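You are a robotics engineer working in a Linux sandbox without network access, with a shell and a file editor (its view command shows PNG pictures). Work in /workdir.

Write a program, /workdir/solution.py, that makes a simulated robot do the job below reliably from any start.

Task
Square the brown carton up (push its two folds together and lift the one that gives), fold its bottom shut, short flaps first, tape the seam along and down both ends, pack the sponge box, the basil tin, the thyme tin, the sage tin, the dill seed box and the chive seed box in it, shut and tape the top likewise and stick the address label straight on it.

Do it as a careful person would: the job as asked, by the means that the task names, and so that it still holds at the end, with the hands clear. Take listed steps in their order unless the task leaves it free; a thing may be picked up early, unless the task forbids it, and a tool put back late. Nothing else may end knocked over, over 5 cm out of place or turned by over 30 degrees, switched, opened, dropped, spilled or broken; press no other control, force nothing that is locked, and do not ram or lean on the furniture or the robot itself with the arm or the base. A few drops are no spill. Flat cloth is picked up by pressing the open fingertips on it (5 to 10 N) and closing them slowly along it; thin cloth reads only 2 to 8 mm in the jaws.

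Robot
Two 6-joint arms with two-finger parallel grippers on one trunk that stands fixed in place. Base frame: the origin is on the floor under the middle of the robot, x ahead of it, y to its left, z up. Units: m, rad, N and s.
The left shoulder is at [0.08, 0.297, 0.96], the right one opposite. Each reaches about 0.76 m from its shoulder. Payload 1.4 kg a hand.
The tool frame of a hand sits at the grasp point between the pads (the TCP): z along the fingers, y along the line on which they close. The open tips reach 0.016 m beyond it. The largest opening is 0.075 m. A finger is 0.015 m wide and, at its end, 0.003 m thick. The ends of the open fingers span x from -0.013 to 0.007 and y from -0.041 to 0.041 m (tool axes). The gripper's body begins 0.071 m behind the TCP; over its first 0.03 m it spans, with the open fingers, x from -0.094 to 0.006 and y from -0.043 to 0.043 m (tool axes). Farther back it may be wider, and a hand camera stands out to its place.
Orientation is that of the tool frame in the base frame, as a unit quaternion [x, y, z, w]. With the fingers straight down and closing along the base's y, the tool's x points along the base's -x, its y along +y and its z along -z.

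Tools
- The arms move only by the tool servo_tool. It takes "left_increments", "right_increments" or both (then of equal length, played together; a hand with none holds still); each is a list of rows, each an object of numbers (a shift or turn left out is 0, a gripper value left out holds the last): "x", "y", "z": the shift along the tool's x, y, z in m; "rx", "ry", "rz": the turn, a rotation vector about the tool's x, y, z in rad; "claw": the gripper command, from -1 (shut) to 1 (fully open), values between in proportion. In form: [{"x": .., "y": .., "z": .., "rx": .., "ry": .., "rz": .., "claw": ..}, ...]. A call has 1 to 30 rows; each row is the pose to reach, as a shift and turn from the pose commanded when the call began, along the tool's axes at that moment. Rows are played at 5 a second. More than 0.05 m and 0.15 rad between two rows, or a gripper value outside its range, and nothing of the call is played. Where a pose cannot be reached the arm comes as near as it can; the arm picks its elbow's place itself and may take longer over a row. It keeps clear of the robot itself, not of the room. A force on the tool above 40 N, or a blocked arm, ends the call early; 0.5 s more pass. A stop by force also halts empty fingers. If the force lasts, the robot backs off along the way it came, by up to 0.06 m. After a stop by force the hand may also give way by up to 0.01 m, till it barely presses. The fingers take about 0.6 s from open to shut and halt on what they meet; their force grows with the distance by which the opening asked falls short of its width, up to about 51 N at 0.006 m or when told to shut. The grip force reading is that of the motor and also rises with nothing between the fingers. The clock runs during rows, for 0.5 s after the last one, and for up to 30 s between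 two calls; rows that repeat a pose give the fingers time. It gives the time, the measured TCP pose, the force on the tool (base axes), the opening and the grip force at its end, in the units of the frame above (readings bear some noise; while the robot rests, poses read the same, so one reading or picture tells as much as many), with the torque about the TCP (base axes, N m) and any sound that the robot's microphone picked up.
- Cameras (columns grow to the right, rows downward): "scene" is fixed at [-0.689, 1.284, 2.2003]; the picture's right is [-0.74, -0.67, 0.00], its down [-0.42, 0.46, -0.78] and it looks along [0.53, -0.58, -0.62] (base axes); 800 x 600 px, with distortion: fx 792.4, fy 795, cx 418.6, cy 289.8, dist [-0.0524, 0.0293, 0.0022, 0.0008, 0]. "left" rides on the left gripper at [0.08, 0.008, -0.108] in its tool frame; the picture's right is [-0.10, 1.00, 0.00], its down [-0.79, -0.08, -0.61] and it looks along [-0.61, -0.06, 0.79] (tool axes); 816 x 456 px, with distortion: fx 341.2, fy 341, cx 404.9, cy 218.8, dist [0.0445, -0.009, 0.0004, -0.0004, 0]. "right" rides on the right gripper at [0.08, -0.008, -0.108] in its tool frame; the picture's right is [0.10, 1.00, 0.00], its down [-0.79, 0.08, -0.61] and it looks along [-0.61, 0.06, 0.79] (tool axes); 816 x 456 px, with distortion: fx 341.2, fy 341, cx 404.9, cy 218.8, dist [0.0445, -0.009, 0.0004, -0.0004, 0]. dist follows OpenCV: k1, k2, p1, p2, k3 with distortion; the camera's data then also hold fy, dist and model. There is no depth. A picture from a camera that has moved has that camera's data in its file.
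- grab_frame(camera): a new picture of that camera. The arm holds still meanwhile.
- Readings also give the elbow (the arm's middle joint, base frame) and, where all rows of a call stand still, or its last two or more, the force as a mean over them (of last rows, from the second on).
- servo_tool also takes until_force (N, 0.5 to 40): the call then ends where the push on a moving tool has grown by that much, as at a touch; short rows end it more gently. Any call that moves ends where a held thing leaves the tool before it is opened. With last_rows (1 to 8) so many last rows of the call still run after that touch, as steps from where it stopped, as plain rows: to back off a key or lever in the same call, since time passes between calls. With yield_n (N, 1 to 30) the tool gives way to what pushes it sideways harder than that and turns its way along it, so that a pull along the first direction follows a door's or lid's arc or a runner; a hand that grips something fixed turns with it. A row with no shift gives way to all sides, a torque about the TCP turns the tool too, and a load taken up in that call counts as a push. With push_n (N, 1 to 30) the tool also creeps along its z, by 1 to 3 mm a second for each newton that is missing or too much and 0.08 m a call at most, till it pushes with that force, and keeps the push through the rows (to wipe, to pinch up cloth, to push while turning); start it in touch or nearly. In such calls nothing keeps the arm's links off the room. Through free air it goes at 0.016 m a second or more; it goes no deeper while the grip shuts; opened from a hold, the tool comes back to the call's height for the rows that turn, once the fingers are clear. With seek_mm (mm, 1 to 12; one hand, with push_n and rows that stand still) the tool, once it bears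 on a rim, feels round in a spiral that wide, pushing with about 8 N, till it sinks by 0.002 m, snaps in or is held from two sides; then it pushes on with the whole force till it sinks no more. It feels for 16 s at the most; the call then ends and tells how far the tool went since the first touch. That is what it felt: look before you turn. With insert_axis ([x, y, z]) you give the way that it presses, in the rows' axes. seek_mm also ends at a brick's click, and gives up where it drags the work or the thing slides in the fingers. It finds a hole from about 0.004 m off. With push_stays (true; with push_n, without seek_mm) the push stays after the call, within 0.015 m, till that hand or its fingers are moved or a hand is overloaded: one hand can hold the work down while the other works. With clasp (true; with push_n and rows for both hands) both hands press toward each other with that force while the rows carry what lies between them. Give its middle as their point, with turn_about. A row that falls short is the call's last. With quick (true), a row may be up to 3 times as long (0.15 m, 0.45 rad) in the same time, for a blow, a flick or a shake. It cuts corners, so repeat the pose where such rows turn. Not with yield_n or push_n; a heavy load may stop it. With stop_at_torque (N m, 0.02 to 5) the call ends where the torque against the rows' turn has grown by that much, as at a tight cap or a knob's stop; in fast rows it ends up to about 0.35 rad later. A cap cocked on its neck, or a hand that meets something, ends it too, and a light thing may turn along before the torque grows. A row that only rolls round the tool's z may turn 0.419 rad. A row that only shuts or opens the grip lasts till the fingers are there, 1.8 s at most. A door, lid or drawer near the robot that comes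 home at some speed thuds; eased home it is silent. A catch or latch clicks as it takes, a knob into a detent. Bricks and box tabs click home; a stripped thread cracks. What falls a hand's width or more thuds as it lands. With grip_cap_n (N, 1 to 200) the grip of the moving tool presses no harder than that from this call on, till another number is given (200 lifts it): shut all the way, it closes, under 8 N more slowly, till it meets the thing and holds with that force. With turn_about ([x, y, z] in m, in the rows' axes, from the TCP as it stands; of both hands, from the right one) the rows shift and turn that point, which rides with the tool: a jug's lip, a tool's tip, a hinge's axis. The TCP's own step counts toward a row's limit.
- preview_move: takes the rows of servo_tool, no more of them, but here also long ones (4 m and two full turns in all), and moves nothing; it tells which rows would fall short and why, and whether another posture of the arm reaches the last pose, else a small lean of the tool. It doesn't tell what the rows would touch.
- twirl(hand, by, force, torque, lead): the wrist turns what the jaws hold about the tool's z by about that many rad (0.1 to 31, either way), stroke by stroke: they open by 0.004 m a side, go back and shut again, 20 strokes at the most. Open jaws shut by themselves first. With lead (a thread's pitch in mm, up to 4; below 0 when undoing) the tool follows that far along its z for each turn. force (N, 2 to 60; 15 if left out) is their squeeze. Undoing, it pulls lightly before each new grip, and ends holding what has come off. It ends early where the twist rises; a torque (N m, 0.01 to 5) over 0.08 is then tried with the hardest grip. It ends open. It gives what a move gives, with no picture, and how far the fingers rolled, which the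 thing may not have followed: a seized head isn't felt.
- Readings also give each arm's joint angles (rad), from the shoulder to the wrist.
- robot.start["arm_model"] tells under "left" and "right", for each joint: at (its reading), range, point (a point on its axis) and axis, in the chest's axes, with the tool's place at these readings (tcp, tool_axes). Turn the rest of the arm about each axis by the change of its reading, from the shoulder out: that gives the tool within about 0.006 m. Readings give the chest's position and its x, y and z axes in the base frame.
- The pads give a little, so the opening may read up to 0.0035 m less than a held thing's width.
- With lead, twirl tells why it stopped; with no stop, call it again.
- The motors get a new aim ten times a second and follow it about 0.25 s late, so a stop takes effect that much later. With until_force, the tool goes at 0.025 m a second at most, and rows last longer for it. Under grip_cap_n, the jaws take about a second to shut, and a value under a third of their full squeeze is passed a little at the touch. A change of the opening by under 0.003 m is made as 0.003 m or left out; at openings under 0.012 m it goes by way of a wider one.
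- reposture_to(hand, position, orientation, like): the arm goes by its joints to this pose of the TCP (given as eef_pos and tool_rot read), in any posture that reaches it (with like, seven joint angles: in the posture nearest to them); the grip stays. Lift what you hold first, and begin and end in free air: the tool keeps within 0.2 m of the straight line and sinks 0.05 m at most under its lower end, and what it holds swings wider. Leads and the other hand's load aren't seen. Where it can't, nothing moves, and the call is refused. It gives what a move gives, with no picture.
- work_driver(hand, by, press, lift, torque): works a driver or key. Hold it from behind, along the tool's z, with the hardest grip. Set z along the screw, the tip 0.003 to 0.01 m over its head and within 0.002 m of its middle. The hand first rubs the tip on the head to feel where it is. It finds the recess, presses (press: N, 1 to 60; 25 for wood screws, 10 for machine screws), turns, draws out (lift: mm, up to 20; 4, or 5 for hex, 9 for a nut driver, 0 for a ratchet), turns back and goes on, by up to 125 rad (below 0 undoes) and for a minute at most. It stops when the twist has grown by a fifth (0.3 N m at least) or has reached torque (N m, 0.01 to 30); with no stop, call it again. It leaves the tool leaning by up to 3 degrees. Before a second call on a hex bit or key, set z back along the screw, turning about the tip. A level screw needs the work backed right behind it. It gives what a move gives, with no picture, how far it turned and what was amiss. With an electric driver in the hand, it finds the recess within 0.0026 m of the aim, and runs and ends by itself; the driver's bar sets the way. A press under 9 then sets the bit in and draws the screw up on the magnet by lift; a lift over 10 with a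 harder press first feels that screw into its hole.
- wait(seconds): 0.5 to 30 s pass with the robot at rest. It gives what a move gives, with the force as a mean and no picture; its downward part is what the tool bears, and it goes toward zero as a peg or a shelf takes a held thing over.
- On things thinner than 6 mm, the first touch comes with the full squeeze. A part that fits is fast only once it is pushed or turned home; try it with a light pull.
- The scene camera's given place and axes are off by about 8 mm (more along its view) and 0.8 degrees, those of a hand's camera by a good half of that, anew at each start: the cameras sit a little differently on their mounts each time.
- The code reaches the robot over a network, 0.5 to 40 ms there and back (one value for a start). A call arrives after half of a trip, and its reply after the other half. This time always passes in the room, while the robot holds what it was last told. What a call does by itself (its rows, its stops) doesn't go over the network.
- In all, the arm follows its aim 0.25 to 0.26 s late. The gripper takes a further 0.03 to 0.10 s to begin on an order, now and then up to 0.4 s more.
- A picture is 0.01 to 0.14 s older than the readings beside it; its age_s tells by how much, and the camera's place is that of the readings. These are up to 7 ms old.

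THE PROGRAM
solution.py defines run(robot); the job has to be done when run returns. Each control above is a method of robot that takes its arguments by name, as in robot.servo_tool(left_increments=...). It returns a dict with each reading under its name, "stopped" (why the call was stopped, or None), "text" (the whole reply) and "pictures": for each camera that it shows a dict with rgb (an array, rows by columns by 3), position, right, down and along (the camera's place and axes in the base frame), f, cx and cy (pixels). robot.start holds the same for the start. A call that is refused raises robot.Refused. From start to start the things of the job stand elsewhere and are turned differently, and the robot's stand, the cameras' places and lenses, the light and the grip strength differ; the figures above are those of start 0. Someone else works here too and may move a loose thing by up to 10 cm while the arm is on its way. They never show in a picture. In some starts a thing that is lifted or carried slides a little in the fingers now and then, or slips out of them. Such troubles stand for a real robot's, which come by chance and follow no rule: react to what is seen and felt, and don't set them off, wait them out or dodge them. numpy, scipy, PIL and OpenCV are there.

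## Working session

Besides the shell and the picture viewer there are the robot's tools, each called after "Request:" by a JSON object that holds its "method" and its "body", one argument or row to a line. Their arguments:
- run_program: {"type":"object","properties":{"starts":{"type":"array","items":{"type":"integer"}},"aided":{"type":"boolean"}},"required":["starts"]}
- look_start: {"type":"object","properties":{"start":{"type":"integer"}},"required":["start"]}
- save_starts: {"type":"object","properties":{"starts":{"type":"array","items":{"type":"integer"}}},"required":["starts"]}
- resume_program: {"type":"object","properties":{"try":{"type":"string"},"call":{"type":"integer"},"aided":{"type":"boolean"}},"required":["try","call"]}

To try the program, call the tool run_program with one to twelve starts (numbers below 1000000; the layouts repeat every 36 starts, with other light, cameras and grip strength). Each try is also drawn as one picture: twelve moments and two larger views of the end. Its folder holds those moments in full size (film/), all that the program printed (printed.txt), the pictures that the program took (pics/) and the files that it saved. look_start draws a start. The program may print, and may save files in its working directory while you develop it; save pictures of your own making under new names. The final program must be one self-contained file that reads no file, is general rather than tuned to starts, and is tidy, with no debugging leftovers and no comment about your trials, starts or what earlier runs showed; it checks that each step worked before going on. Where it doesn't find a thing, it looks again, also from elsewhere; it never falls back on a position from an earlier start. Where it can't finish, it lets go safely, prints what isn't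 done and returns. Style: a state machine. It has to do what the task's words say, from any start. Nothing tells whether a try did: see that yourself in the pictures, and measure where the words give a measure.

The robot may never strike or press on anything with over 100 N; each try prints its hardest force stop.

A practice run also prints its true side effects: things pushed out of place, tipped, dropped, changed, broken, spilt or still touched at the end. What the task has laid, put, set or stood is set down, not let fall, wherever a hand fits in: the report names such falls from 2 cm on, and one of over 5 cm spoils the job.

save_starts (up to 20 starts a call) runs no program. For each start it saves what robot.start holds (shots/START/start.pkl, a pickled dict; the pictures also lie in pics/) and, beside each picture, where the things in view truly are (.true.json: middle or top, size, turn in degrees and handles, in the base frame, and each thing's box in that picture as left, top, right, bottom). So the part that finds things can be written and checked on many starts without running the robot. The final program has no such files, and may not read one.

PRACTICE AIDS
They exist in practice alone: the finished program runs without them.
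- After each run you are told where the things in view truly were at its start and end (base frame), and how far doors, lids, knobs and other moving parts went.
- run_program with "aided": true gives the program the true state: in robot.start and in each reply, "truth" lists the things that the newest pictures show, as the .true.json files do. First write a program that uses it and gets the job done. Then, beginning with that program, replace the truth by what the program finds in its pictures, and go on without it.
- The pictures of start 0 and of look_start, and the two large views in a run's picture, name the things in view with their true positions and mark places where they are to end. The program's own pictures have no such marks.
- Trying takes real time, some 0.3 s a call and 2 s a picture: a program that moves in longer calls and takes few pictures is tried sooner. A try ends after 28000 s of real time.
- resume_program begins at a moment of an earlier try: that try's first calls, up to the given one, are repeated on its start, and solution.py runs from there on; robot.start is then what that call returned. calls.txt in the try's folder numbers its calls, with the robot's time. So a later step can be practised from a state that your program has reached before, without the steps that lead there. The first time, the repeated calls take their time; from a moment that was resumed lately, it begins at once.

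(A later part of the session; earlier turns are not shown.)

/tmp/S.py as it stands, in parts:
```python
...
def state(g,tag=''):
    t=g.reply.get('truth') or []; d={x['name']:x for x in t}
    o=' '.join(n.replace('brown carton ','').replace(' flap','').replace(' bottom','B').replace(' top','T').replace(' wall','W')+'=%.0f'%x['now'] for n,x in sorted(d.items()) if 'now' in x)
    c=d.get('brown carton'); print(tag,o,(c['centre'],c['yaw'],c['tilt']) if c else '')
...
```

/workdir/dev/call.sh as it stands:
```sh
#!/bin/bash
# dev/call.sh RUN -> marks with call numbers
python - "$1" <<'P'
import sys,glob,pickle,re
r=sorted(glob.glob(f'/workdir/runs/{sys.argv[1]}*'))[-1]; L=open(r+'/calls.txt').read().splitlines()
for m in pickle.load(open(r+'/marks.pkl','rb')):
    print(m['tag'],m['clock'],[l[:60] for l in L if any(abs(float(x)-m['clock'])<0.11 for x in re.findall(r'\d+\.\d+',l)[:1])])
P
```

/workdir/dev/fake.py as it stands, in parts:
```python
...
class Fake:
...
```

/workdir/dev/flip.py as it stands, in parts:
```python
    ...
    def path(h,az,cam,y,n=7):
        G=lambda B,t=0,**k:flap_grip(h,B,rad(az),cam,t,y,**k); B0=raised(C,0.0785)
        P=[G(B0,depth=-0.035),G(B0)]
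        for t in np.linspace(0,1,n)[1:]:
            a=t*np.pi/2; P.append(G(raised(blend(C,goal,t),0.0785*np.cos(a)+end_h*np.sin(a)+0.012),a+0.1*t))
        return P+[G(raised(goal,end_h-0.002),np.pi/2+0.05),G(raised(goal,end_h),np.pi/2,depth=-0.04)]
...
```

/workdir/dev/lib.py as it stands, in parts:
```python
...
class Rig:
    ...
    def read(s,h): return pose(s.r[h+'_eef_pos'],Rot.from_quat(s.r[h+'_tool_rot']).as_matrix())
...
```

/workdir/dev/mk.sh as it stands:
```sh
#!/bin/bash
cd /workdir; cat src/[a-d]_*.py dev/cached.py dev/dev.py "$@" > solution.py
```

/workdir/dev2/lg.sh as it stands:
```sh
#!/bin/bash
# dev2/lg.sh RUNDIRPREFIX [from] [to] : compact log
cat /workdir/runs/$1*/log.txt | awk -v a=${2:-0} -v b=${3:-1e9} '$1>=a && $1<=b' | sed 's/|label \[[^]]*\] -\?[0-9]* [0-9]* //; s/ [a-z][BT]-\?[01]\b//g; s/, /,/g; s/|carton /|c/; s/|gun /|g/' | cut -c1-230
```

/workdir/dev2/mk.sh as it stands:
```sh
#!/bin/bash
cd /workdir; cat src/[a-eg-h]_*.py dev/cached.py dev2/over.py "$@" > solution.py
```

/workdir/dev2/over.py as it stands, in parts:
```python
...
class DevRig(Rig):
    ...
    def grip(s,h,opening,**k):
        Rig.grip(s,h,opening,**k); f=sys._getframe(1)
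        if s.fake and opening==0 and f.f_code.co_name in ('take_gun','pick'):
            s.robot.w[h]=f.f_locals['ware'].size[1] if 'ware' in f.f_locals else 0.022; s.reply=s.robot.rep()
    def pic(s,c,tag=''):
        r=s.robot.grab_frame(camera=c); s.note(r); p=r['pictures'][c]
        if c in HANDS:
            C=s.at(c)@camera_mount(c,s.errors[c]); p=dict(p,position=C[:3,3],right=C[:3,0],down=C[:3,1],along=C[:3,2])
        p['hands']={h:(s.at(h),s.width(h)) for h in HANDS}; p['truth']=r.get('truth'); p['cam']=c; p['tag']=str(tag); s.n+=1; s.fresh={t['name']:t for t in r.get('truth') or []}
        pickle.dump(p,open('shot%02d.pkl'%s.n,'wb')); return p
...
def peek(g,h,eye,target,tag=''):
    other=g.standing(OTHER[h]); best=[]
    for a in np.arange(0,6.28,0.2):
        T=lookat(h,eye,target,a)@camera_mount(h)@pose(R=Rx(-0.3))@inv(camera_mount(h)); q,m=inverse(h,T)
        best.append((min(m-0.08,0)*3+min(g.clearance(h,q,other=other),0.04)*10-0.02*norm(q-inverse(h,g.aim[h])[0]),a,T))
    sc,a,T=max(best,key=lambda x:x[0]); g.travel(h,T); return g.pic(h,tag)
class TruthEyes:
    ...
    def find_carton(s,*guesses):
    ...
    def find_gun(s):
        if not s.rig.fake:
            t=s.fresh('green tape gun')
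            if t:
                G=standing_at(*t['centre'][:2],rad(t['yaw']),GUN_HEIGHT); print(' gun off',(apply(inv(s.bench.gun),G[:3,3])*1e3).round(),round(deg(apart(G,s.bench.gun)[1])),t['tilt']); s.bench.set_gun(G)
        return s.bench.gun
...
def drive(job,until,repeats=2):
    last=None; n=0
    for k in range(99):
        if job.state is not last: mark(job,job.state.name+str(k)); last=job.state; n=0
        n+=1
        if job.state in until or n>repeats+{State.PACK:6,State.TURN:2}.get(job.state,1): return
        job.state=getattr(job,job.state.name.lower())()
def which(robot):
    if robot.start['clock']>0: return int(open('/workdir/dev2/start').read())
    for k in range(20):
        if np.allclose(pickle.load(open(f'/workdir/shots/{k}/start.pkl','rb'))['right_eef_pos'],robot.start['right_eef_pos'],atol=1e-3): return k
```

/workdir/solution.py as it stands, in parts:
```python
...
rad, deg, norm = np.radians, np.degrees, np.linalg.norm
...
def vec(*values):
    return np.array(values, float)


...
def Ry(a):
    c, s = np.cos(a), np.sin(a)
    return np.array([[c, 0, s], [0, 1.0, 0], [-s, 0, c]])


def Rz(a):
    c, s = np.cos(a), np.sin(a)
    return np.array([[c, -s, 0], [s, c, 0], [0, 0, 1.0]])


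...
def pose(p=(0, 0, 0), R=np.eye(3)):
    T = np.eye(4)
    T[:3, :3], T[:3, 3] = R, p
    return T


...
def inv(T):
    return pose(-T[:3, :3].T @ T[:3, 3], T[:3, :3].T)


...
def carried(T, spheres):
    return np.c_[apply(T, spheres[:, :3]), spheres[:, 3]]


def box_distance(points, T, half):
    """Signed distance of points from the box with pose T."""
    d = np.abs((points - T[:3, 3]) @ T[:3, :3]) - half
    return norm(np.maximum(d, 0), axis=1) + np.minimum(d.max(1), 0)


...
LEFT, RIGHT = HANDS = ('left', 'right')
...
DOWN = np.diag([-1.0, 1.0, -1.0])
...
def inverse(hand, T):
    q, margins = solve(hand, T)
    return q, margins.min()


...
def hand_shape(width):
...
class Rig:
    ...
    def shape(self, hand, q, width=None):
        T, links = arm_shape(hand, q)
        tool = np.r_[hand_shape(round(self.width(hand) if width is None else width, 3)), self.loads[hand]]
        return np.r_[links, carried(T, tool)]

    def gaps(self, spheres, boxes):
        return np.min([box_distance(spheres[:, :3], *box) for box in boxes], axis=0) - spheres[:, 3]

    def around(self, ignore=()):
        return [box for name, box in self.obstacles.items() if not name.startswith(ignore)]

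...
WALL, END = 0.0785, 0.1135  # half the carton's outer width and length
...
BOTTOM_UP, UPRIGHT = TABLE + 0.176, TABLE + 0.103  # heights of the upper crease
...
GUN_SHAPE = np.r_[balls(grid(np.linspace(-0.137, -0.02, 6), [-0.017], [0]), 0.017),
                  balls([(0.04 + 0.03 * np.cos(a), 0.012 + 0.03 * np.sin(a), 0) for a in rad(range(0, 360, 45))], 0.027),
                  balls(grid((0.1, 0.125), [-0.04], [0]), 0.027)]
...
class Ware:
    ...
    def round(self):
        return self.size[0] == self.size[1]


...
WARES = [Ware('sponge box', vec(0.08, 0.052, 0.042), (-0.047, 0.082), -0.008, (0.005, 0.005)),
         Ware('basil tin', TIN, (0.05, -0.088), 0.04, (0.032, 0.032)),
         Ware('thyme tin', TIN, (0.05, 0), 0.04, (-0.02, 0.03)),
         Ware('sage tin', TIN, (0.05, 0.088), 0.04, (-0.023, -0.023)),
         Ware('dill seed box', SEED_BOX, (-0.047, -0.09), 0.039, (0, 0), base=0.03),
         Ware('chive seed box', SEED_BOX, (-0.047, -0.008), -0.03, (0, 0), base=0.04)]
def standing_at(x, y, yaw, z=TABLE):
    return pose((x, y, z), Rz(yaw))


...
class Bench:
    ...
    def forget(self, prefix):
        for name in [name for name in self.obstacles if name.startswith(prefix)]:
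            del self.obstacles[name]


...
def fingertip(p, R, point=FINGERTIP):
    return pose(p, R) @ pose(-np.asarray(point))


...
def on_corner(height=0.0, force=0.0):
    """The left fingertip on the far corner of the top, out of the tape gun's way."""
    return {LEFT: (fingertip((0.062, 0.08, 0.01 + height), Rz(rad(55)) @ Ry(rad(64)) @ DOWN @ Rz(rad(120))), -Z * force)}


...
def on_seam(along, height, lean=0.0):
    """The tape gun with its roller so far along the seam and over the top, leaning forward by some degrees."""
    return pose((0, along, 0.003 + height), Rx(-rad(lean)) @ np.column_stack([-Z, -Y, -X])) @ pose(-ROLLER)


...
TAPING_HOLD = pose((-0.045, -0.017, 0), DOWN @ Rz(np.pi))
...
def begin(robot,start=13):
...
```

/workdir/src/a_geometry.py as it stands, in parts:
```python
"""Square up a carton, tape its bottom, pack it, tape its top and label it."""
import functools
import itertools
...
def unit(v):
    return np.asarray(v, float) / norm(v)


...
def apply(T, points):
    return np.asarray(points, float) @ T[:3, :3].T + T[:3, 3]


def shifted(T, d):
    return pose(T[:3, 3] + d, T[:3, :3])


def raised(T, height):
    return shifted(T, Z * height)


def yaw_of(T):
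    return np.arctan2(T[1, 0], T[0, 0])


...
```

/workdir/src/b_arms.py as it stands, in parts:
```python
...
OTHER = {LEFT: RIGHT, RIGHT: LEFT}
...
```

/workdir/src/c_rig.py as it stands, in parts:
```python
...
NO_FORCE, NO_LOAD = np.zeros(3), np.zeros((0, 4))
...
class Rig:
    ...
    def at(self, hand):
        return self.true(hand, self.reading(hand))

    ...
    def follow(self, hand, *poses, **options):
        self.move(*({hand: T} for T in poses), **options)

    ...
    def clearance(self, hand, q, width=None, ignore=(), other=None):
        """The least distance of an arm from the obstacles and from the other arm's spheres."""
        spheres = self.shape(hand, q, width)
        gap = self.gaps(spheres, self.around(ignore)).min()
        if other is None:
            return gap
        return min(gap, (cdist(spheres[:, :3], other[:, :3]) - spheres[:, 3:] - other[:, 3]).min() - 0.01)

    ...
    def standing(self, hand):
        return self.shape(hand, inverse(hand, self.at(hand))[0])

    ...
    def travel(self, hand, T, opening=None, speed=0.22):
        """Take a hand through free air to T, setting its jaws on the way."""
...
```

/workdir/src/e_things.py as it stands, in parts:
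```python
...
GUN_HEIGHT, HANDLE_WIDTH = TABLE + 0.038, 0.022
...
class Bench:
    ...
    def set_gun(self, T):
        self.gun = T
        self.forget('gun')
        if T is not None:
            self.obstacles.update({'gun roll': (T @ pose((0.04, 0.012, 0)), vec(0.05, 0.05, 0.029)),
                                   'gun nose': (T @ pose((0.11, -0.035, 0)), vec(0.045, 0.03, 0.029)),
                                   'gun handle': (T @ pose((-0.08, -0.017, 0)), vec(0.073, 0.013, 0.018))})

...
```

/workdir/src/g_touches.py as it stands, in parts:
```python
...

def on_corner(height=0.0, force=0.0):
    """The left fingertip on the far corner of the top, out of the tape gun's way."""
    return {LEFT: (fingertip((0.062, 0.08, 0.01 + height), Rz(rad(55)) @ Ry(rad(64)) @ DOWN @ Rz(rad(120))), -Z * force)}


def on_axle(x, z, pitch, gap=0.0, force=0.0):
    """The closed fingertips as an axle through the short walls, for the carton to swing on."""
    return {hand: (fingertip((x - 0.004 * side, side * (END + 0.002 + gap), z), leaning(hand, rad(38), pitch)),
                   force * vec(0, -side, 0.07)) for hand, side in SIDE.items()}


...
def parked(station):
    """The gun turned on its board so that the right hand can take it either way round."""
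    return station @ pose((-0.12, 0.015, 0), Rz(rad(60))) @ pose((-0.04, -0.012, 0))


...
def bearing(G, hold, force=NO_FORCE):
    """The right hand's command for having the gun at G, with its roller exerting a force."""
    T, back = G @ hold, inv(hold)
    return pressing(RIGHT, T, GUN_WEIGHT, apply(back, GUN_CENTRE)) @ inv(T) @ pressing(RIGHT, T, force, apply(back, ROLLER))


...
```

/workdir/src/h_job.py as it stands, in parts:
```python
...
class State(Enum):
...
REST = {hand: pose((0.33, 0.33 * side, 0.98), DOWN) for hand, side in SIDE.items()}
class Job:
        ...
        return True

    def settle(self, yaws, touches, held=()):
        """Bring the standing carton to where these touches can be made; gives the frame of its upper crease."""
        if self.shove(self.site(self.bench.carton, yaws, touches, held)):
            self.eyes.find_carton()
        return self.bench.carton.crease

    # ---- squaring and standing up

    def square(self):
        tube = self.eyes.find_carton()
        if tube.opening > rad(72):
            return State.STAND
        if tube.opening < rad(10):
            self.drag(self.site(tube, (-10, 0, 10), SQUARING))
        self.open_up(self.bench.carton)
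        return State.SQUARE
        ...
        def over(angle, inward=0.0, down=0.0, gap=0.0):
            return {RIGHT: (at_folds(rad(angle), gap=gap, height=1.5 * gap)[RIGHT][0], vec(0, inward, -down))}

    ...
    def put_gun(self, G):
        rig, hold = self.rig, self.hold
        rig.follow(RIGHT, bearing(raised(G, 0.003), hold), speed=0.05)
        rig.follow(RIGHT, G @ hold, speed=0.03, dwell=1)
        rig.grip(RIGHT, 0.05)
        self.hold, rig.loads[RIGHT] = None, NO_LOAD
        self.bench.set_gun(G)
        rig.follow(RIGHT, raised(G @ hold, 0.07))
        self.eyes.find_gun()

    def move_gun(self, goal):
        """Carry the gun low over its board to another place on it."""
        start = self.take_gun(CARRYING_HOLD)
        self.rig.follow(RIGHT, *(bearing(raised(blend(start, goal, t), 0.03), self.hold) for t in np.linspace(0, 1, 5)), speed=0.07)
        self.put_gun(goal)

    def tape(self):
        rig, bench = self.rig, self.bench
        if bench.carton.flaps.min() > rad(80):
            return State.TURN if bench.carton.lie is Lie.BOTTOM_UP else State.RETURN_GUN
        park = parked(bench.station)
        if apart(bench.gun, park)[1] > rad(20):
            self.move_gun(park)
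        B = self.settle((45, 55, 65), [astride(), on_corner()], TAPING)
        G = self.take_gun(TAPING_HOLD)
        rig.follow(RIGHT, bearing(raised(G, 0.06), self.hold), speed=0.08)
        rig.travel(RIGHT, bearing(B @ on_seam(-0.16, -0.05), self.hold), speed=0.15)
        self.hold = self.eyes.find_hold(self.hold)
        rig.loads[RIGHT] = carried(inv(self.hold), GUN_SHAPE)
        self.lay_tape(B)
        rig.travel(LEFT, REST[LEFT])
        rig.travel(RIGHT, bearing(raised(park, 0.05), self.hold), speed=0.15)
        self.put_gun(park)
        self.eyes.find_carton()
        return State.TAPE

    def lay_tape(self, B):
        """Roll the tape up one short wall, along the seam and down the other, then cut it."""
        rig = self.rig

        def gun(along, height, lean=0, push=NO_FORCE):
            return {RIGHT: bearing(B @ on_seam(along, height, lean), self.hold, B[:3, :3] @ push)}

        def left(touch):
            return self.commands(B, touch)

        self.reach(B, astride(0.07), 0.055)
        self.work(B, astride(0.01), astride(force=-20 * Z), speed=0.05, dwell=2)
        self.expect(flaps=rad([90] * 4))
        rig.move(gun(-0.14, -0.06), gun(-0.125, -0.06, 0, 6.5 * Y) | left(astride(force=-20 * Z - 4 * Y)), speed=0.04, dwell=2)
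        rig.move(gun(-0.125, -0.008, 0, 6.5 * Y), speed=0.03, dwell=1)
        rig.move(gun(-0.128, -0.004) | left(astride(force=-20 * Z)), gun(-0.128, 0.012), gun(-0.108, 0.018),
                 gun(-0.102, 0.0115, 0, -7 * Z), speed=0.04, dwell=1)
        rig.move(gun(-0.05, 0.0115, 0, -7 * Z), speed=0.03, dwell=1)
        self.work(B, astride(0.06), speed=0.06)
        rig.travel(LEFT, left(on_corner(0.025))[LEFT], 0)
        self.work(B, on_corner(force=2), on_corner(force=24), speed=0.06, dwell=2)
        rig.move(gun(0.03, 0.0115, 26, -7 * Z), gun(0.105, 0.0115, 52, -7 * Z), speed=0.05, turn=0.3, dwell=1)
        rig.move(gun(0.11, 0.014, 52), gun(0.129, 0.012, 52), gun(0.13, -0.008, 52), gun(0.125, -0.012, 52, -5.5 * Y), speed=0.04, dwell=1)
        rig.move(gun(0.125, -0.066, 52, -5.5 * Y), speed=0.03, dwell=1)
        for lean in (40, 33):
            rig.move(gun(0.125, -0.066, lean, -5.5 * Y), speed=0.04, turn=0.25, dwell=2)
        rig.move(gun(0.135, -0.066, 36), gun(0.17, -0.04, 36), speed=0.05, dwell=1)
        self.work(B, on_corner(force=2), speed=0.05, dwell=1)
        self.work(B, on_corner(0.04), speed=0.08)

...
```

View /tmp/m.png

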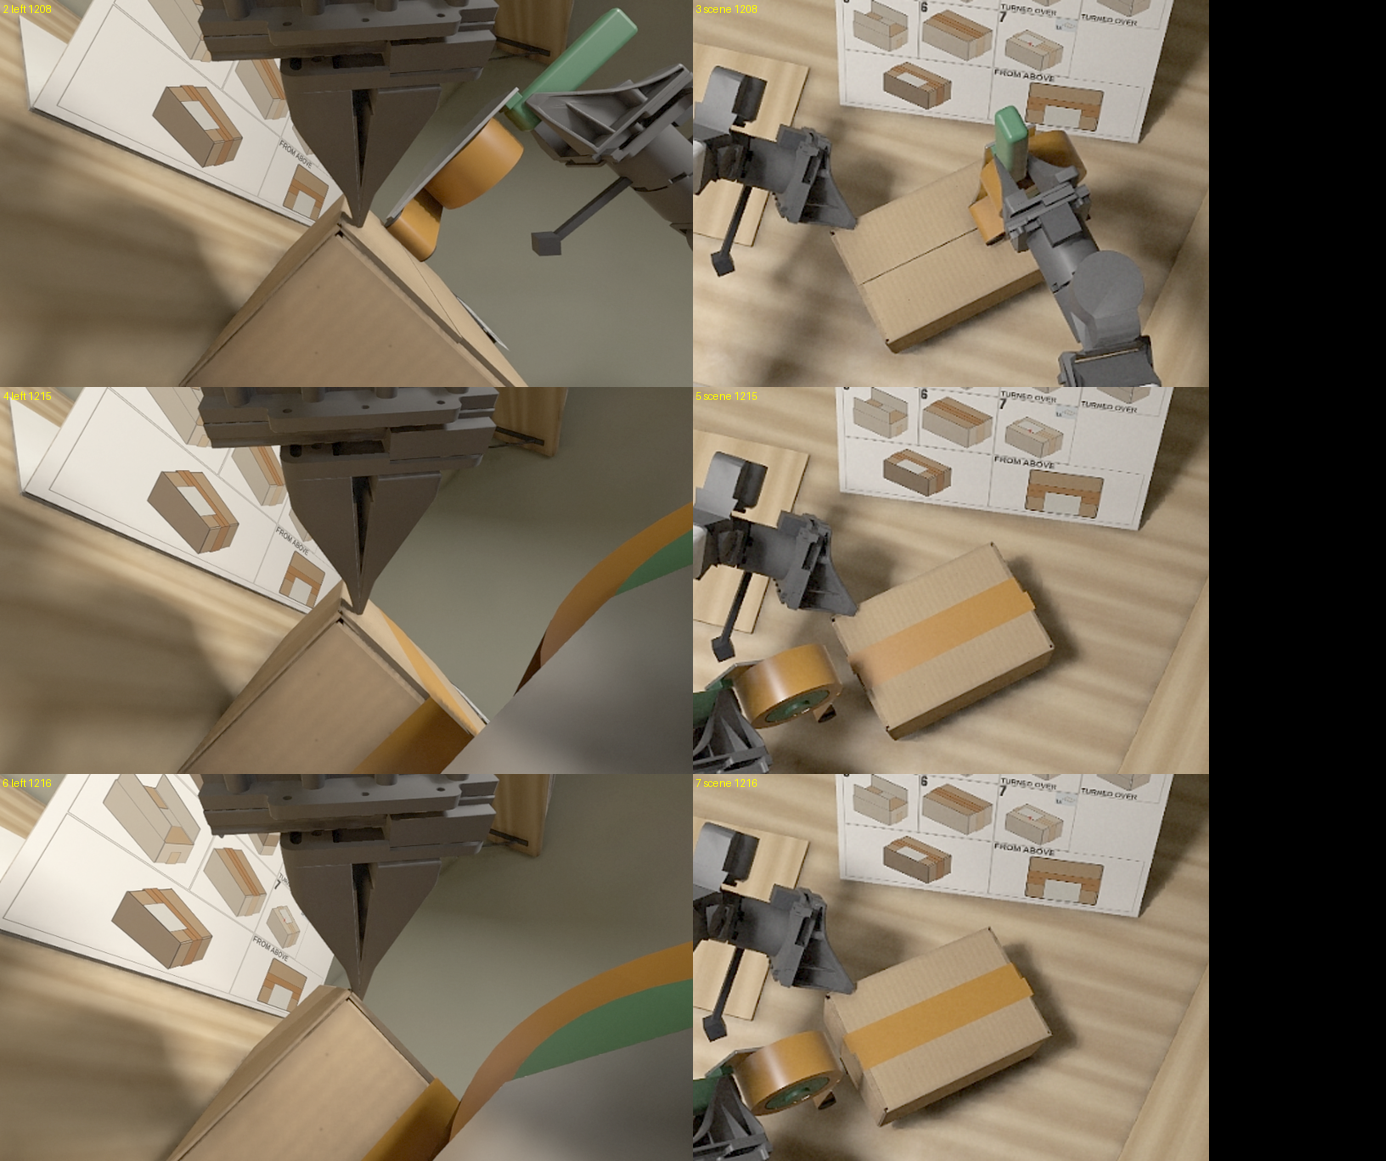

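```bash
cd /workdir; cat > /tmp/t2.py <<'P'
import sys; sys.path.insert(0,'/workdir'); sys.path.insert(0,'/workdir/dev')
from solution import *; import fake
r=fake.Fake('12','0'); job=begin(r,12); rig=job.rig
for w in WARES: job.bench.forget(w.name)
job.bench.forget('gun')
obs=rig.around(('carton','table'))
load=carried(inv(TAPING_HOLD),GUN_SHAPE)
late=[on_seam(0.105,0.0115,52),on_seam(0.129,0.012,52),on_seam(0.125,-0.066,52),on_seam(0.125,-0.066,33),on_seam(0.17,-0.04,36)]
early=[on_seam(-0.05,0.0115,0),on_seam(0.03,0.0115,26),on_seam(0.07,0.0115,40)]
def right(B,Gs):
    out=[]
    for G in Gs:
        T=B@G@TAPING_HOLD; q,m=inverse(RIGHT,T); out.append(np.r_[rig.shape(RIGHT,q,0.022),carried(T,load)])
    return np.concatenate(out)
sites=[(0.40,-0.02,45,BOTTOM_UP),(0.43,0.0,45,UPRIGHT),(0.40,-0.04,55,BOTTOM_UP),(0.42,-0.03,55,UPRIGHT)]
pre=[(standing_at(x,y,rad(a),z),) for x,y,a,z in sites]; pre=[(B,right(B,late),right(B,early)) for B, in pre]
res=[]
for x,y,az,tilt,roll in itertools.product((0.05,),(-0.04,0,0.04,0.08),range(-30,91,15),(10,25,40,55,70),range(-180,180,30)):
    R=Rz(rad(az))@Ry(rad(tilt))@DOWN@Rz(rad(roll))
    if abs(R[2,1])>0.6: continue
    T=fingertip((x,y,0.008),R); sh=carried(T,hand_shape(0.0))
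    if (box_distance(sh[:,:3],pose((0,0,-0.1)),vec(WALL,END,0.1))-sh[:,3]).min()<0.001: continue
    row=[]
    for B,L,E in pre:
        q,m=inverse(LEFT,B@T); sp=rig.shape(LEFT,q,0.0)
        d=lambda O:(cdist(sp[:,:3],O[:,:3])-sp[:,3:]-O[:,3]).min()
        row.append((m,rig.gaps(sp,obs).min(),d(L),d(E)))
    row=np.array(row); sc=np.minimum(np.minimum(row[:,0]*0.1,row[:,1]+0.01),row[:,2])
    res.append((min(max(sc[0],sc[2]),max(sc[1],sc[3])),y,az,tilt,roll,round(R[2,1],2),row))
for y in (-0.04,0,0.04,0.08):
    for r in sorted([r for r in res if r[1]==y],key=lambda r:-r[0])[:4]: print(round(r[0],3),r[1:6],(r[6]*(100,1e3,1e3,1e3)).round().astype(int).tolist())
T=on_corner()[LEFT][0]
for B,L,E in pre:
    q,m=inverse(LEFT,B@T); sp=rig.shape(LEFT,q,0.0); d=lambda O:(cdist(sp[:,:3],O[:,:3])-sp[:,3:]-O[:,3]).min(); print('now',round(m,2),rig.gaps(sp,obs).min().round(3),d(L).round(3),d(E).round(3))
P
python /tmp/t2.py
```

```text
0.038 (-0.04, 45, 70, -180, np.float64(0.0)) [[47, 90, -19, 22], [42, 79, -24, 15], [65, 94, 47, 22], [61, 84, 38, 22]]
0.038 (-0.04, 30, 70, -180, np.float64(0.0)) [[32, 76, -15, 23], [32, 60, -35, 8], [42, 87, 50, 23], [40, 77, 38, 23]]
0.036 (-0.04, 60, 70, -180, np.float64(0.0)) [[72, 95, -9, 9], [66, 85, -10, 3], [94, 97, 42, 9], [86, 87, 36, 9]]
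0.035 (-0.04, 45, 55, -150, np.float64(0.41)) [[67, 92, -23, -14], [58, 83, -17, -14], [85, 95, 40, -14], [82, 88, 35, -14]]
0.041 (0, 45, 55, 150, np.float64(-0.41)) [[67, 91, -18, 22], [64, 81, -18, 19], [80, 95, 41, 29], [77, 88, 41, 29]]
0.039 (0, 45, 70, -180, np.float64(0.0)) [[44, 95, -4, 19], [40, 84, -7, 19], [63, 98, 39, 19], [59, 89, 39, 19]]
0.038 (0, 30, 70, -180, np.float64(0.0)) [[32, 83, -10, 26], [31, 68, -32, 24], [40, 93, 53, 26], [38, 83, 44, 26]]
0.038 (0, 30, 55, -180, np.float64(0.0)) [[52, 85, -21, 9], [58, 74, -34, 9], [66, 92, 45, 9], [64, 85, 38, 9]]
0.044 (0.04, 30, 55, 150, np.float64(-0.41)) [[48, 87, -16, 21], [55, 76, -26, 21], [64, 94, 46, 21], [62, 87, 44, 21]]
0.037 (0.04, 15, 55, 150, np.float64(-0.41)) [[-5, 70, -17, 19], [0, 57, -32, 9], [41, 84, 50, 19], [54, 75, 37, 19]]
0.037 (0.04, 30, 70, -180, np.float64(0.0)) [[31, 88, -7, 21], [32, 65, -20, 21], [39, 97, 37, 21], [37, 86, 37, 21]]
0.036 (0.04, 30, 40, 120, np.float64(-0.56)) [[38, 83, -21, 18], [50, 73, -36, 14], [64, 90, 37, 26], [83, 83, 36, 26]]
0.031 (0.08, 15, 40, 120, np.float64(-0.56)) [[13, 81, -17, 21], [25, 71, -38, 16], [41, 89, 31, 23], [59, 82, 31, 23]]
0.03 (0.08, 30, 55, 150, np.float64(-0.41)) [[49, 92, -6, 21], [57, 82, -9, 21], [63, 98, 30, 21], [61, 92, 30, 21]]
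0.029 (0.08, 45, 55, 150, np.float64(-0.41)) [[63, 99, 15, 23], [61, 88, 13, 23], [77, 101, 29, 23], [74, 97, 29, 23]]
0.028 (0.08, 30, 40, 120, np.float64(-0.56)) [[43, 90, -16, 26], [56, 81, -16, 26], [70, 96, 28, 26], [87, 90, 28, 26]]
now 0.53 0.099 0.023 0.035
now 0.5 0.091 0.015 0.035
now 0.7 0.099 0.031 0.035
now 0.68 0.096 0.031 0.035
```

```bash
cd /workdir; python - <<'P'
s=open('/tmp/t2.py').read()
s=s.replace("itertools.product((0.05,),(-0.04,0,0.04,0.08),range(-30,91,15),(10,25,40,55,70),range(-180,180,30))","itertools.product((0.05,0.06),(0,0.02,0.04,0.06),range(30,81,10),(55,62,70,76),(160,170,180))")
s=s.replace("res.append((min(max(sc[0],sc[2]),max(sc[1],sc[3])),y,","res.append((min(sc.min(),row[:,3].min()),y,x,").replace("for y in (-0.04,0,0.04,0.08):","for y in (0,0.02,0.04,0.06):").replace("r[1:6],(r[6]*","r[1:6],(r[7]*").replace("[:4]","[:3]")
open('/tmp/t2.py','w').write(s)
P
python /tmp/t2.py
```

```text
0.006 (0, 0.06, 60, 62, 180) [[76, 98, 8, 6], [70, 91, 7, 6], [93, 100, 30, 6], [88, 94, 30, 6]]
0.006 (0, 0.05, 60, 62, 170) [[77, 98, 6, 12], [71, 90, 6, 7], [94, 100, 21, 12], [89, 93, 21, 12]]
0.005 (0, 0.06, 60, 62, 170) [[75, 98, 6, 22], [69, 90, 5, 12], [95, 100, 30, 22], [91, 93, 30, 22]]
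0.012 (0.02, 0.06, 60, 55, 170) [[83, 99, 12, 13], [78, 92, 12, 13], [99, 101, 25, 13], [92, 96, 25, 13]]
0.01 (0.02, 0.05, 60, 55, 160) [[83, 99, 10, 14], [78, 92, 11, 11], [100, 100, 15, 14], [93, 95, 15, 14]]
0.009 (0.02, 0.06, 60, 62, 160) [[72, 99, 12, 26], [67, 87, 9, 21], [88, 101, 26, 26], [84, 94, 26, 26]]
0.014 (0.04, 0.06, 60, 55, 160) [[80, 100, 14, 26], [76, 93, 16, 21], [92, 101, 25, 26], [85, 97, 25, 26]]
0.012 (0.04, 0.06, 50, 62, 180) [[58, 99, 16, 20], [54, 74, 12, 20], [77, 101, 23, 20], [74, 91, 23, 20]]
0.011 (0.04, 0.06, 60, 55, 170) [[81, 100, 12, 11], [76, 91, 19, 11], [91, 101, 21, 11], [84, 97, 21, 11]]
0.016 (0.06, 0.06, 50, 55, 170) [[68, 100, 18, 21], [65, 85, 16, 21], [85, 101, 27, 21], [81, 97, 27, 21]]
0.016 (0.06, 0.06, 50, 62, 170) [[56, 100, 20, 29], [53, 66, 16, 29], [75, 102, 30, 29], [71, 86, 30, 29]]
0.016 (0.06, 0.06, 50, 70, 180) [[44, 100, 16, 25], [39, 50, 16, 25], [66, 102, 24, 25], [62, 71, 24, 25]]
now 0.53 0.099 0.023 0.035
now 0.5 0.091 0.015 0.035
now 0.7 0.099 0.031 0.035
now 0.68 0.096 0.031 0.035
```

```bash
cd /workdir; python - <<'P'
s=open('src/g_touches.py').read()
a=s.index("def on_corner"); b=s.index("def on_axle")
s=s[:a]+'''def on_corner(height=0.0, force=0.0):
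    """Both left fingertips, edge on so that they don't sink in, on the far corner of the top and out of the tape gun's way."""
    R = Rz(rad(50)) @ Ry(rad(64)) @ DOWN @ Rz(rad(178))
    return {LEFT: (fingertip((0.058, 0.055, 0.003 + height), R, (0.007, 0, 0.016)), -Z * force)}


'''+s[b:]
open('src/g_touches.py','w').write(s)
s=open('src/h_job.py').read()
s=s.replace("on_corner(force=24)","on_corner(force=20)").replace("self.settle((45, 55, 65)","self.settle((48, 56, 64)")
open('src/h_job.py','w').write(s)
P
cat > dev2/x3.py <<'P'
def run(robot):
    job=begin(robot,which(robot)); g=job.rig
    drive(job,[State.LABEL],1)
    L=job.bench.station@pose((-0.005,-0.137,0.046))
    for e in ((-0.2,0.06,0.10),(-0.1,0.16,0.05),(-0.1,0.03,0.17)): peek(g,RIGHT,apply(L,e),apply(L,(-0.04,0,0)),e)
    g.pic('scene')
P
dev2/mk.sh dev2/x3.py; python dev/fake.py 071_start12 TAPE24
```

```text
 resumed 072 TAPE0
MARK TAPE0 640.2
 at UPRIGHT [0.428 0.018] 48.0
 at UPRIGHT [0.428 0.018] 48.0
MARK RETURN_GUN2 759.2
MARK LABEL4 779.7
clock 788.9999999999998 cpu 3.074047565460205
```

Request:
{"method": "resume_program", "body": {
  "try": "071_start12",
  "call": 226,
  "aided": true
}}

```text
start 12: the program crashed; ended at 779 s after 45 calls; force stops 0; side effects: none; picture: runs/073_start12/film.png
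truly, at the start (base frame, m): brown carton middle [0.445, 0.09, 0.742], turned -70.0 degrees; sponge box middle [0.6, 0.418, 0.77], turned -86.0 degrees; brown carton inside top [0.404, 0.074, 0.818], turned -70.0 degrees; basil tin middle [0.432, 0.317, 0.765], turned -96.0 degrees; thyme tin middle [0.52, 0.319, 0.765], turned -88.0 degrees; sage tin middle [0.608, 0.321, 0.765], turned -81.0 degrees; dill seed box middle [0.428, 0.414, 0.761], turned -91.0 degrees; chive seed box middle [0.51, 0.416, 0.761], turned -89.0 degrees; address label middle [0.416, -0.467, 0.824], turned -103.0 degrees; brown carton front bottom flap middle [0.362, 0.059, 0.742], turned to 0.0 degrees (shut 90.0, open 0.0); brown carton left bottom flap middle [0.354, 0.093, 0.748], turned to 0.0 degrees (shut 90.0, open 0.0); brown carton back bottom flap middle [0.414, -0.082, 0.751], turned to 0.0 degrees (shut 90.0, open 0.0); brown carton left wall middle [0.433, 0.123, 0.748], turned to 2.0 degrees (shut 90.0, open 0.0); goods board middle [0.519, 0.369, 0.744], turned -88.0 degrees; brown carton back wall middle [0.498, -0.051, 0.751], turned to 178.0 degrees (shut 90.0, open 0.0); brown carton left top flap middle [0.513, 0.152, 0.748], turned to 0.0 degrees (shut 90.0, open 0.0)
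truly, at the end (base frame, m): brown carton middle [0.484, 0.071, 0.792], turned -46.0 degrees; sage tin middle [0.482, 0.034, 0.772], turned -128.0 degrees; dill seed box middle [0.453, 0.057, 0.802], turned 135.0 degrees; address label middle [0.416, -0.467, 0.824], turned -103.0 degrees; green tape gun middle [0.389, -0.325, 0.778], turned 18.0 degrees; tape board middle [0.437, -0.402, 0.744], turned -103.0 degrees; label feeder middle [0.442, -0.473, 0.786], turned -103.0 degrees; brown carton left top flap middle [0.38, 0.069, 0.839], turned to 90.0 degrees (shut 90.0, open 0.0); brown carton left wall middle [0.352, 0.096, 0.792], turned to 87.8 degrees (shut 90.0, open 0.0); goods board middle [0.519, 0.369, 0.744], turned -88.0 degrees; brown carton back wall middle [0.377, -0.04, 0.792], turned to 92.2 degrees (shut 90.0, open 0.0); brown carton right wall middle [0.509, -0.064, 0.792], turned to 87.8 degrees (shut 90.0, open 0.0); brown carton right top flap middle [0.481, -0.038, 0.839], turned to 90.7 degrees (shut 90.0, open 0.0); brown carton front top flap middle [0.456, 0.045, 0.843], turned to 90.3 degrees (shut 90.0, open 0.0); brown carton back top flap middle [0.405, -0.013, 0.843], turned to 90.2 degrees (shut 90.0, open 0.0); brown carton right bottom flap middle [0.481, -0.038, 0.745], turned to 89.7 degrees (shut 90.0, open 0.0)
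truly, parts that move: brown carton front bottom flap turns from 90 (shut) to 0 (open) degrees: 0 at the start, 0 to 90 on the way, 90 at the end; brown carton left bottom flap turns from 90 (shut) to 0 (open) degrees: 0 at the start, 0 to 89.7 on the way, 89.7 at the end; brown carton back bottom flap turns from 90 (shut) to 0 (open) degrees: 0 at the start, 0 to 0 on the way, 0 at the end; brown carton left wall turns from 90 (shut) to 0 (open) degrees: 2 at the start, 2 to 87.8 on the way, 87.8 at the end; brown carton back wall turns from 90 (shut) to 0 (open) degrees: 178 at the start, 92.2 to 178 on the way, 92.2 at the end; brown carton left top flap turns from 90 (shut) to 0 (open) degrees: 0 at the start, 0 to 90 on the way, 90 at the end; brown carton back top flap turns from 90 (shut) to 0 (open) degrees: 50.7 at the start, 50.6 to 90.3 on the way, 90.2 at the end; brown carton front top flap turns from 90 (shut) to 0 (open) degrees: 52.5 at the start, 52.3 to 90.3 on the way, 90.3 at the end
 resumed 072 TAPE0
MARK TAPE0 640.2
  centre check [-0. -0.]
 seen UPRIGHT [0.43  0.016] 44.0 off [-0. -3.] open 88.0 [52. 89. 51. 91.]
 gun off [ 0. -0.  0.] 0 0
  hold [-7.7 -3.7  1.5] res [-1.7  2.   0.4 -0.2 -0.  -0.3 -0.2]
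 gun off [2. 1. 0.] 0 0
  centre check [-1.  0.]
 seen UPRIGHT [0.431 0.016] 44.0 off [ 1. -1.] open 88.0 [90. 90. 90. 91.]
MARK RETURN_GUN2 763.9
 gun off [0. 0. 0.] 0 0
Traceback (most recent call last):
  File "solution.py", line 1462, in run
    drive(job,[State.LABEL],1)
    ~~~~~^^^^^^^^^^^^^^^^^^^^^
  File "solution.py", line 1455, in drive
    job.state=getattr(job,job.state.name.lower())()
              ~~~~~~~~~~~~~~~~~~~~~~~~~~~~~~~~~~~^^
  File "solution.py", line 1223, in return_gun
    self.move_gun(self.bench.station)
    ~~~~~~~~~~~~~^^^^^^^^^^^^^^^^^^^^
  File "solution.py", line 1166, in move_gun
    self.rig.follow(RIGHT, *(bearing(raised(blend(start, goal, t), 0.03), self.hold) for t in np.linspace(0, 1, 5)), speed=0.07)
    ~~~~~~~~~~~~~~~^^^^^^^^^^^^^^^^^^^^^^^^^^^^^^^^^^^^^^^^^^^^^^^^^^^^^^^^^^^^^^^^^^^^^^^^^^^^^^^^^^^^^^^^^^^^^^^^^^^^^^^^^^^^^
  File "solution.py", line 364, in follow
    self.move(*({hand: T} for T in poses), **options)
    ~~~~~~~~~^^^^^^^^^^^^^^^^^^^^^^^^^^^^^^^^^^^^^^^^
  File "solution.py", line 361, in move
    self.play(rows + [last] * dwell, **options)
    ~~~~~~~~~^^^^^^^^^^^^^^^^^^^^^^^^^^^^^^^^^^
  File "solution.py", line 1354, in play
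    try: Rig.play(s,rows,*a,**k)
         ~~~~~~~~^^^^^^^^^^^^^^^
  File "solution.py", line 350, in play
    raise (Slipped if 'left the tool' in (stopped or '') else Trouble)(stopped or 'a pose was out of reach')
<run_path>.Slipped: stopped in row 12 (right hand): the held thing left the tool; the commanded pose is now the measured one
```

```bash
cd /workdir; python - <<'P'
s=open('src/c_rig.py').read()
s=s.rstrip('\n')+'''

    def back_off(self, hand, room=0.03):
        """Draw a hand straight away from whatever it is near."""
        for _ in range(3):
            T, other = self.at(hand), self.standing(OTHER[hand])

            def clear(T):
                q, margin = inverse(hand, T)
                return self.clearance(hand, q, other=other) + min(margin, 0)

            if clear(T) > room:
                return
            ways = [Z, -T[:3, 2]] + [unit(Rz(a) @ vec(1, 0, up)) for a in rad(range(0, 360, 45)) for up in (0.2, 1.2)]
            way = max(ways, key=lambda way: sum(clear(shifted(T, way * step)) for step in (0.01, 0.02, 0.04)))
            with contextlib.suppress(Trouble):
                self.follow(hand, shifted(T, way * 0.04), speed=0.06)


'''
open('src/c_rig.py','w').write(s)
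s=open('src/a_geometry.py').read()
s=s.replace("import functools","import contextlib\nimport functools")
open('src/a_geometry.py','w').write(s)
s=open('src/h_job.py').read()
s=s.replace('''    # ---- squaring and standing up
''','''    def recover(self, trouble):
        """Come clear after a step that failed, lay down what is still held, and look at what became of the things."""
        rig, bench = self.rig, self.bench
        if isinstance(trouble, Slipped) and self.hold is not None:
            G = rig.at(RIGHT) @ inv(self.hold)
            self.release_gun(standing_at(G[0, 3], G[1, 3], yaw_of(G), GUN_HEIGHT))
        for hand in HANDS:
            rig.back_off(hand)
        if self.hold is not None:
            self.park_gun()
        if bench.carton:
            self.eyes.find_carton()

    # ---- squaring and standing up
''')
s=s.replace('''        rig.follow(RIGHT, G @ hold, speed=0.03, dwell=1)
        rig.grip(RIGHT, 0.05)
        self.hold, rig.loads[RIGHT] = None, NO_LOAD
        self.bench.set_gun(G)
        rig.follow(RIGHT, raised(G @ hold, 0.07))
        self.eyes.find_gun()
''','''        rig.follow(RIGHT, G @ hold, speed=0.03, dwell=1)
        self.release_gun(G)

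    def release_gun(self, G):
        self.hold, self.rig.loads[RIGHT] = None, NO_LOAD
        self.bench.set_gun(G)
        self.rig.grip(RIGHT, 0.05)
        self.rig.follow(RIGHT, raised(self.rig.aim[RIGHT], 0.07))
        self.eyes.find_gun()

    def park_gun(self):
        park = parked(self.bench.station)
        self.rig.travel(LEFT, REST[LEFT])
        self.rig.travel(RIGHT, bearing(raised(park, 0.05), self.hold), speed=0.15)
        self.put_gun(park)
''')
s=s.replace('''        rig.travel(LEFT, REST[LEFT])
        rig.travel(RIGHT, bearing(raised(park, 0.05), self.hold), speed=0.15)
        self.put_gun(park)
        self.eyes.find_carton()
''','''        self.park_gun()
        self.eyes.find_carton()
''')
open('src/h_job.py','w').write(s)
s=open('dev2/over.py').read()
s=s.replace("        job.state=getattr(job,job.state.name.lower())()\n","""        try: job.state=getattr(job,job.state.name.lower())()
        except Trouble as e:
            f=traceback.extract_tb(e.__traceback__); print('TROUBLE',round(job.rig.reply['clock']),e,[(x.name,x.lineno) for x in f[1:-2]]); job.recover(e); n-=0.5
""")
open('dev2/over.py','w').write(s)
P
dev2/mk.sh dev2/x3.py; python dev/fake.py 073_start12 RETURN_GUN2; dev/call.sh 073;  dev2/lg.sh 071_start12 360 568 | grep -E "stow" | sed 's/ [a-z][BTW]-\?[0-9]*//g; s/|g[^l]*l\[/l[/; s/ r\[.*//' | head -50
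```

```text
 resumed 073 RETURN_GUN2
MARK RETURN_GUN0 763.9
MARK LABEL2 783.6
clock 793.4999999999999 cpu 0.41329216957092285
TAPE0 640.2 ['225 640.2 s servo_tool', '226 640.2 s grab_frame']
RETURN_GUN2 763.9 ['265 763.9 s servo_tool', '266 763.9 s grab_frame']
385.0 stow:1307 |c[0.445,0.015,0.792] -96 90 l[369,43,971]F[0,1,0]w51
387.6 stow:1310 |c[0.445,0.015,0.792] -96 90 l[373,43,846]F[0,-1,1]w51
390.5 stow:1311 |c[0.445,0.015,0.792] -96 90 l[361,25,781]F[3,-5,0]w51
392.6 stow:1312 |c[0.445,0.015,0.792] -96 90 l[361,25,781]F[0,0,0]w60
394.6 stow:1314 |c[0.445,0.015,0.792] -96 90 l[371,41,843]F[-5,7,-1]w60
396.6 stow:1316 |c[0.445,0.015,0.792] -96 90 l[371,43,843]F[2,-3,-1]w0
402.0 stow:1317 |c[0.445,0.015,0.792] -96 90 l[371,26,820]F[-4,5,0]w0
404.3 stow:1319 |c[0.445,0.015,0.792] -96 90 l[368,44,969]F[5,-6,2]w0
426.0 stow:1307 |c[0.445,0.015,0.792] -96 90 l[371,44,962]F[-4,5,-2]w49
428.6 stow:1310 |c[0.445,0.015,0.792] -96 90 l[372,42,833]F[-2,2,2]w49
431.7 stow:1311 |c[0.445,0.015,0.792] -96 90 l[411,43,779]F[-1,2,2]w49
433.4 stow:1312 |c[0.445,0.015,0.792] -96 90 l[411,42,779]F[-3,3,1]w58
435.6 stow:1314 |c[0.445,0.015,0.792] -96 90 l[373,42,832]F[-5,6,0]w58
437.8 stow:1319 |c[0.445,0.015,0.792] -96 90 l[371,45,961]F[-1,3,-3]w58
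460.3 stow:1307 |c[0.445,0.015,0.792] -96 90 l[369,43,958]F[3,-5,1]w49
462.9 stow:1310 |c[0.445,0.015,0.792] -96 90 l[373,42,833]F[0,0,2]w49
467.4 stow:1311 |c[0.448,0.017,0.792] -95 90 l[410,40,778]F[-2,4,0]w49
469.5 stow:1312 |c[0.448,0.017,0.792] -95 90 l[410,39,778]F[1,0,1]w58
471.6 stow:1314 |c[0.448,0.017,0.792] -95 90 l[374,43,832]F[-4,5,-1]w58
473.8 stow:1319 |c[0.448,0.017,0.792] -95 90 l[369,44,956]F[1,0,-2]w58
490.1 stow:1307 |c[0.448,0.017,0.792] -95 90 l[373,44,969]F[2,-4,2]w49
492.6 stow:1310 |c[0.448,0.017,0.792] -95 90 l[376,43,841]F[0,-1,1]w49
496.1 stow:1311 |c[0.449,0.017,0.792] -95 90 l[411,-8,784]F[-1,0,3]w49
498.2 stow:1312 |c[0.449,0.017,0.792] -95 90 l[411,-8,784]F[1,-2,0]w58
500.6 stow:1314 |c[0.449,0.017,0.792] -95 90 l[374,42,840]F[0,1,1]w58
502.7 stow:1319 |c[0.449,0.017,0.792] -95 90 l[372,43,966]F[3,-3,1]w58
524.6 stow:1307 |c[0.449,0.017,0.792] -95 90 l[374,44,952]F[-6,6,-3]w41
527.2 stow:1310 |c[0.449,0.017,0.792] -95 90 l[376,44,827]F[-2,0,2]w41
529.7 stow:1311 |c[0.449,0.017,0.792] -95 90 l[412,26,805]F[-2,3,10]w41
531.2 stow:1312 |c[0.449,0.017,0.792] -95 90 l[414,19,799]F[-1,2,2]w50
533.3 stow:1314 |c[0.449,0.017,0.792] -95 90 l[377,45,826]F[0,-1,0]w50
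535.2 stow:1319 |c[0.449,0.017,0.792] -95 90 l[375,45,951]F[0,0,-2]w50
557.4 stow:1307 |c[0.449,0.017,0.792] -95 90 l[373,45,953]F[3,-5,2]w41
559.7 stow:1310 |c[0.449,0.017,0.792] -95 90 l[376,45,833]F[1,-1,2]w41
562.0 stow:1311 |c[0.449,0.017,0.792] -95 90 l[342,24,805]F[4,-4,2]w41
564.1 stow:1312 |c[0.449,0.017,0.792] -95 90 l[342,24,805]F[0,-1,0]w50
566.1 stow:1314 |c[0.449,0.017,0.792] -95 90 l[375,45,831]F[6,-6,-1]w50
568.0 stow:1319 |c[0.449,0.017,0.792] -95 90 l[375,47,950]F[5,-6,3]w50
```

Request:
{"method": "resume_program", "body": {
  "try": "073_start12",
  "call": 266,
  "aided": true
}}

```text
start 12: the program ran to its end; ended at 764 s after 0 calls; force stops 0; side effects: none; picture: runs/074_start12/film.png
truly, at the start (base frame, m): brown carton middle [0.445, 0.09, 0.742], turned -70.0 degrees; sponge box middle [0.6, 0.418, 0.77], turned -86.0 degrees; brown carton inside top [0.404, 0.074, 0.818], turned -70.0 degrees; basil tin middle [0.432, 0.317, 0.765], turned -96.0 degrees; thyme tin middle [0.52, 0.319, 0.765], turned -88.0 degrees; sage tin middle [0.608, 0.321, 0.765], turned -81.0 degrees; dill seed box middle [0.428, 0.414, 0.761], turned -91.0 degrees; chive seed box middle [0.51, 0.416, 0.761], turned -89.0 degrees; address label middle [0.416, -0.467, 0.824], turned -103.0 degrees; brown carton front bottom flap middle [0.362, 0.059, 0.742], turned to 0.0 degrees (shut 90.0, open 0.0); brown carton left bottom flap middle [0.354, 0.093, 0.748], turned to 0.0 degrees (shut 90.0, open 0.0); brown carton back bottom flap middle [0.414, -0.082, 0.751], turned to 0.0 degrees (shut 90.0, open 0.0); brown carton left wall middle [0.433, 0.123, 0.748], turned to 2.0 degrees (shut 90.0, open 0.0); goods board middle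 [0.519, 0.369, 0.744], turned -88.0 degrees; brown carton back wall middle [0.498, -0.051, 0.751], turned to 178.0 degrees (shut 90.0, open 0.0); brown carton left top flap middle [0.513, 0.152, 0.748], turned to 0.0 degrees (shut 90.0, open 0.0)
truly, at the end (base frame, m): brown carton middle [0.484, 0.071, 0.792], turned -46.0 degrees; sage tin middle [0.482, 0.034, 0.772], turned -128.0 degrees; dill seed box middle [0.453, 0.057, 0.802], turned 135.0 degrees; address label middle [0.416, -0.467, 0.824], turned -103.0 degrees; green tape gun middle [0.328, -0.325, 0.778], turned 48.0 degrees; tape board middle [0.437, -0.402, 0.744], turned -103.0 degrees; label feeder middle [0.442, -0.473, 0.786], turned -103.0 degrees; brown carton left top flap middle [0.38, 0.069, 0.839], turned to 90.0 degrees (shut 90.0, open 0.0); brown carton left wall middle [0.352, 0.096, 0.792], turned to 87.8 degrees (shut 90.0, open 0.0); goods board middle [0.519, 0.369, 0.744], turned -88.0 degrees; brown carton back wall middle [0.377, -0.04, 0.792], turned to 92.2 degrees (shut 90.0, open 0.0); brown carton front top flap middle [0.456, 0.045, 0.843], turned to 90.3 degrees (shut 90.0, open 0.0); brown carton back top flap middle [0.405, -0.013, 0.843], turned to 90.2 degrees (shut 90.0, open 0.0); brown carton right wall middle [0.509, -0.064, 0.792], turned to 87.8 degrees (shut 90.0, open 0.0); brown carton right top flap middle [0.481, -0.038, 0.839], turned to 90.7 degrees (shut 90.0, open 0.0); brown carton right bottom flap middle [0.481, -0.038, 0.745], turned to 89.7 degrees (shut 90.0, open 0.0)
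truly, parts that move: brown carton front bottom flap turns from 90 (shut) to 0 (open) degrees: 0 at the start, 0 to 90 on the way, 90 at the end; brown carton left bottom flap turns from 90 (shut) to 0 (open) degrees: 0 at the start, 0 to 89.7 on the way, 89.7 at the end; brown carton back bottom flap turns from 90 (shut) to 0 (open) degrees: 0 at the start, 0 to 0 on the way, 0 at the end; brown carton left wall turns from 90 (shut) to 0 (open) degrees: 2 at the start, 2 to 87.8 on the way, 87.8 at the end; brown carton back wall turns from 90 (shut) to 0 (open) degrees: 178 at the start, 92.2 to 178 on the way, 92.2 at the end; brown carton left top flap turns from 90 (shut) to 0 (open) degrees: 0 at the start, 0 to 90 on the way, 90 at the end; brown carton back top flap turns from 90 (shut) to 0 (open) degrees: 50.7 at the start, 50.6 to 90.3 on the way, 90.2 at the end; brown carton front top flap turns from 90 (shut) to 0 (open) degrees: 52.5 at the start, 52.3 to 90.3 on the way, 90.3 at the end
no mark 763.9 [0.309, -0.373, 0.8533] ['/workdir/runs/071_start12/marks.pkl', '/workdir/runs/070_start12/marks.pkl', '/workdir/runs/072_start12/marks.pkl']
```

```bash
cd /workdir; R=$(ls runs | tail -1); N=$(ls runs/$R/shot*.pkl | wc -l); python dev/sm.py ${R:0:3} $((N-3)) $((N-2)) $((N-1)) $N -c 2 -s 0.9 -g 0.7; dev/call.sh ${R:0:3}
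```

```text
ls: cannot access 'runs/074_start12/shot*.pkl': No such file or directory
Traceback (most recent call last):
  File "/workdir/dev/sm.py", line 13, in <module>
    p=shot(run,k); im=Image.fromarray((255*(p['rgb']/255.)**a.g).astype('uint8'))
  File "/workdir/dev/vis.py", line 28, in shot
    def shot(run,k): return pickle.load(open(f'/workdir/runs/{run}/shot{k:02d}.pkl','rb'))
                                        ~~~~^^^^^^^^^^^^^^^^^^^^^^^^^^^^^^^^^^^^^^^^^^^^^
FileNotFoundError: [Errno 2] No such file or directory: '/workdir/runs/074_start12/shot-3.pkl'
Traceback (most recent call last):
  File "<stdin>", line 3, in <module>
FileNotFoundError: [Errno 2] No such file or directory: '/workdir/runs/074_start12/marks.pkl'
```

View /tmp/m.png

```text
The path /tmp/m.png does not exist. Please provide a valid path.
```

```bash
cd /workdir; python -c "
import pickle
for m in pickle.load(open('runs/073_start12/marks.pkl','rb')): print(m['tag'],m['clock'],m['pos'],m['told']['right'][:3,3])
"; ls -la runs/073_start12 | head -20
```

```text
TAPE0 640.2 [0.2678, 0.0301, 0.8782] [0.2663621  0.02954556 0.87746382]
RETURN_GUN2 763.9 [0.308, -0.3761, 0.853] [ 0.3080186  -0.37479863  0.85331882]
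total 4036
drwxr-xr-x  4 agent agent    4096 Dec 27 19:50 .
drwxr-xr-x 79 agent agent    4096 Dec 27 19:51 ..
-rw-r--r--  1 agent agent    6047 Jan  1  1970 calls.txt
drwxr-xr-x  2 agent agent    4096 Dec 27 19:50 film
-rw-r--r--  1 agent agent 1106106 Jan  1  1970 film.png
-rw-r--r--  1 agent agent    8561 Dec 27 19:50 log.txt
-rw-r--r--  1 agent agent   12455 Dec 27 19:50 marks.pkl
drwxr-xr-x  2 agent agent    4096 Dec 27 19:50 pics
-rw-r--r--  1 agent agent    1992 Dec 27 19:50 printed.txt
-rw-r--r--  1 agent agent 1443857 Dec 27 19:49 shot01.pkl
-rw-r--r--  1 agent agent 1443762 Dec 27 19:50 shot02.pkl
-rw-r--r--  1 agent agent   71626 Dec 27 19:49 solution.py
```

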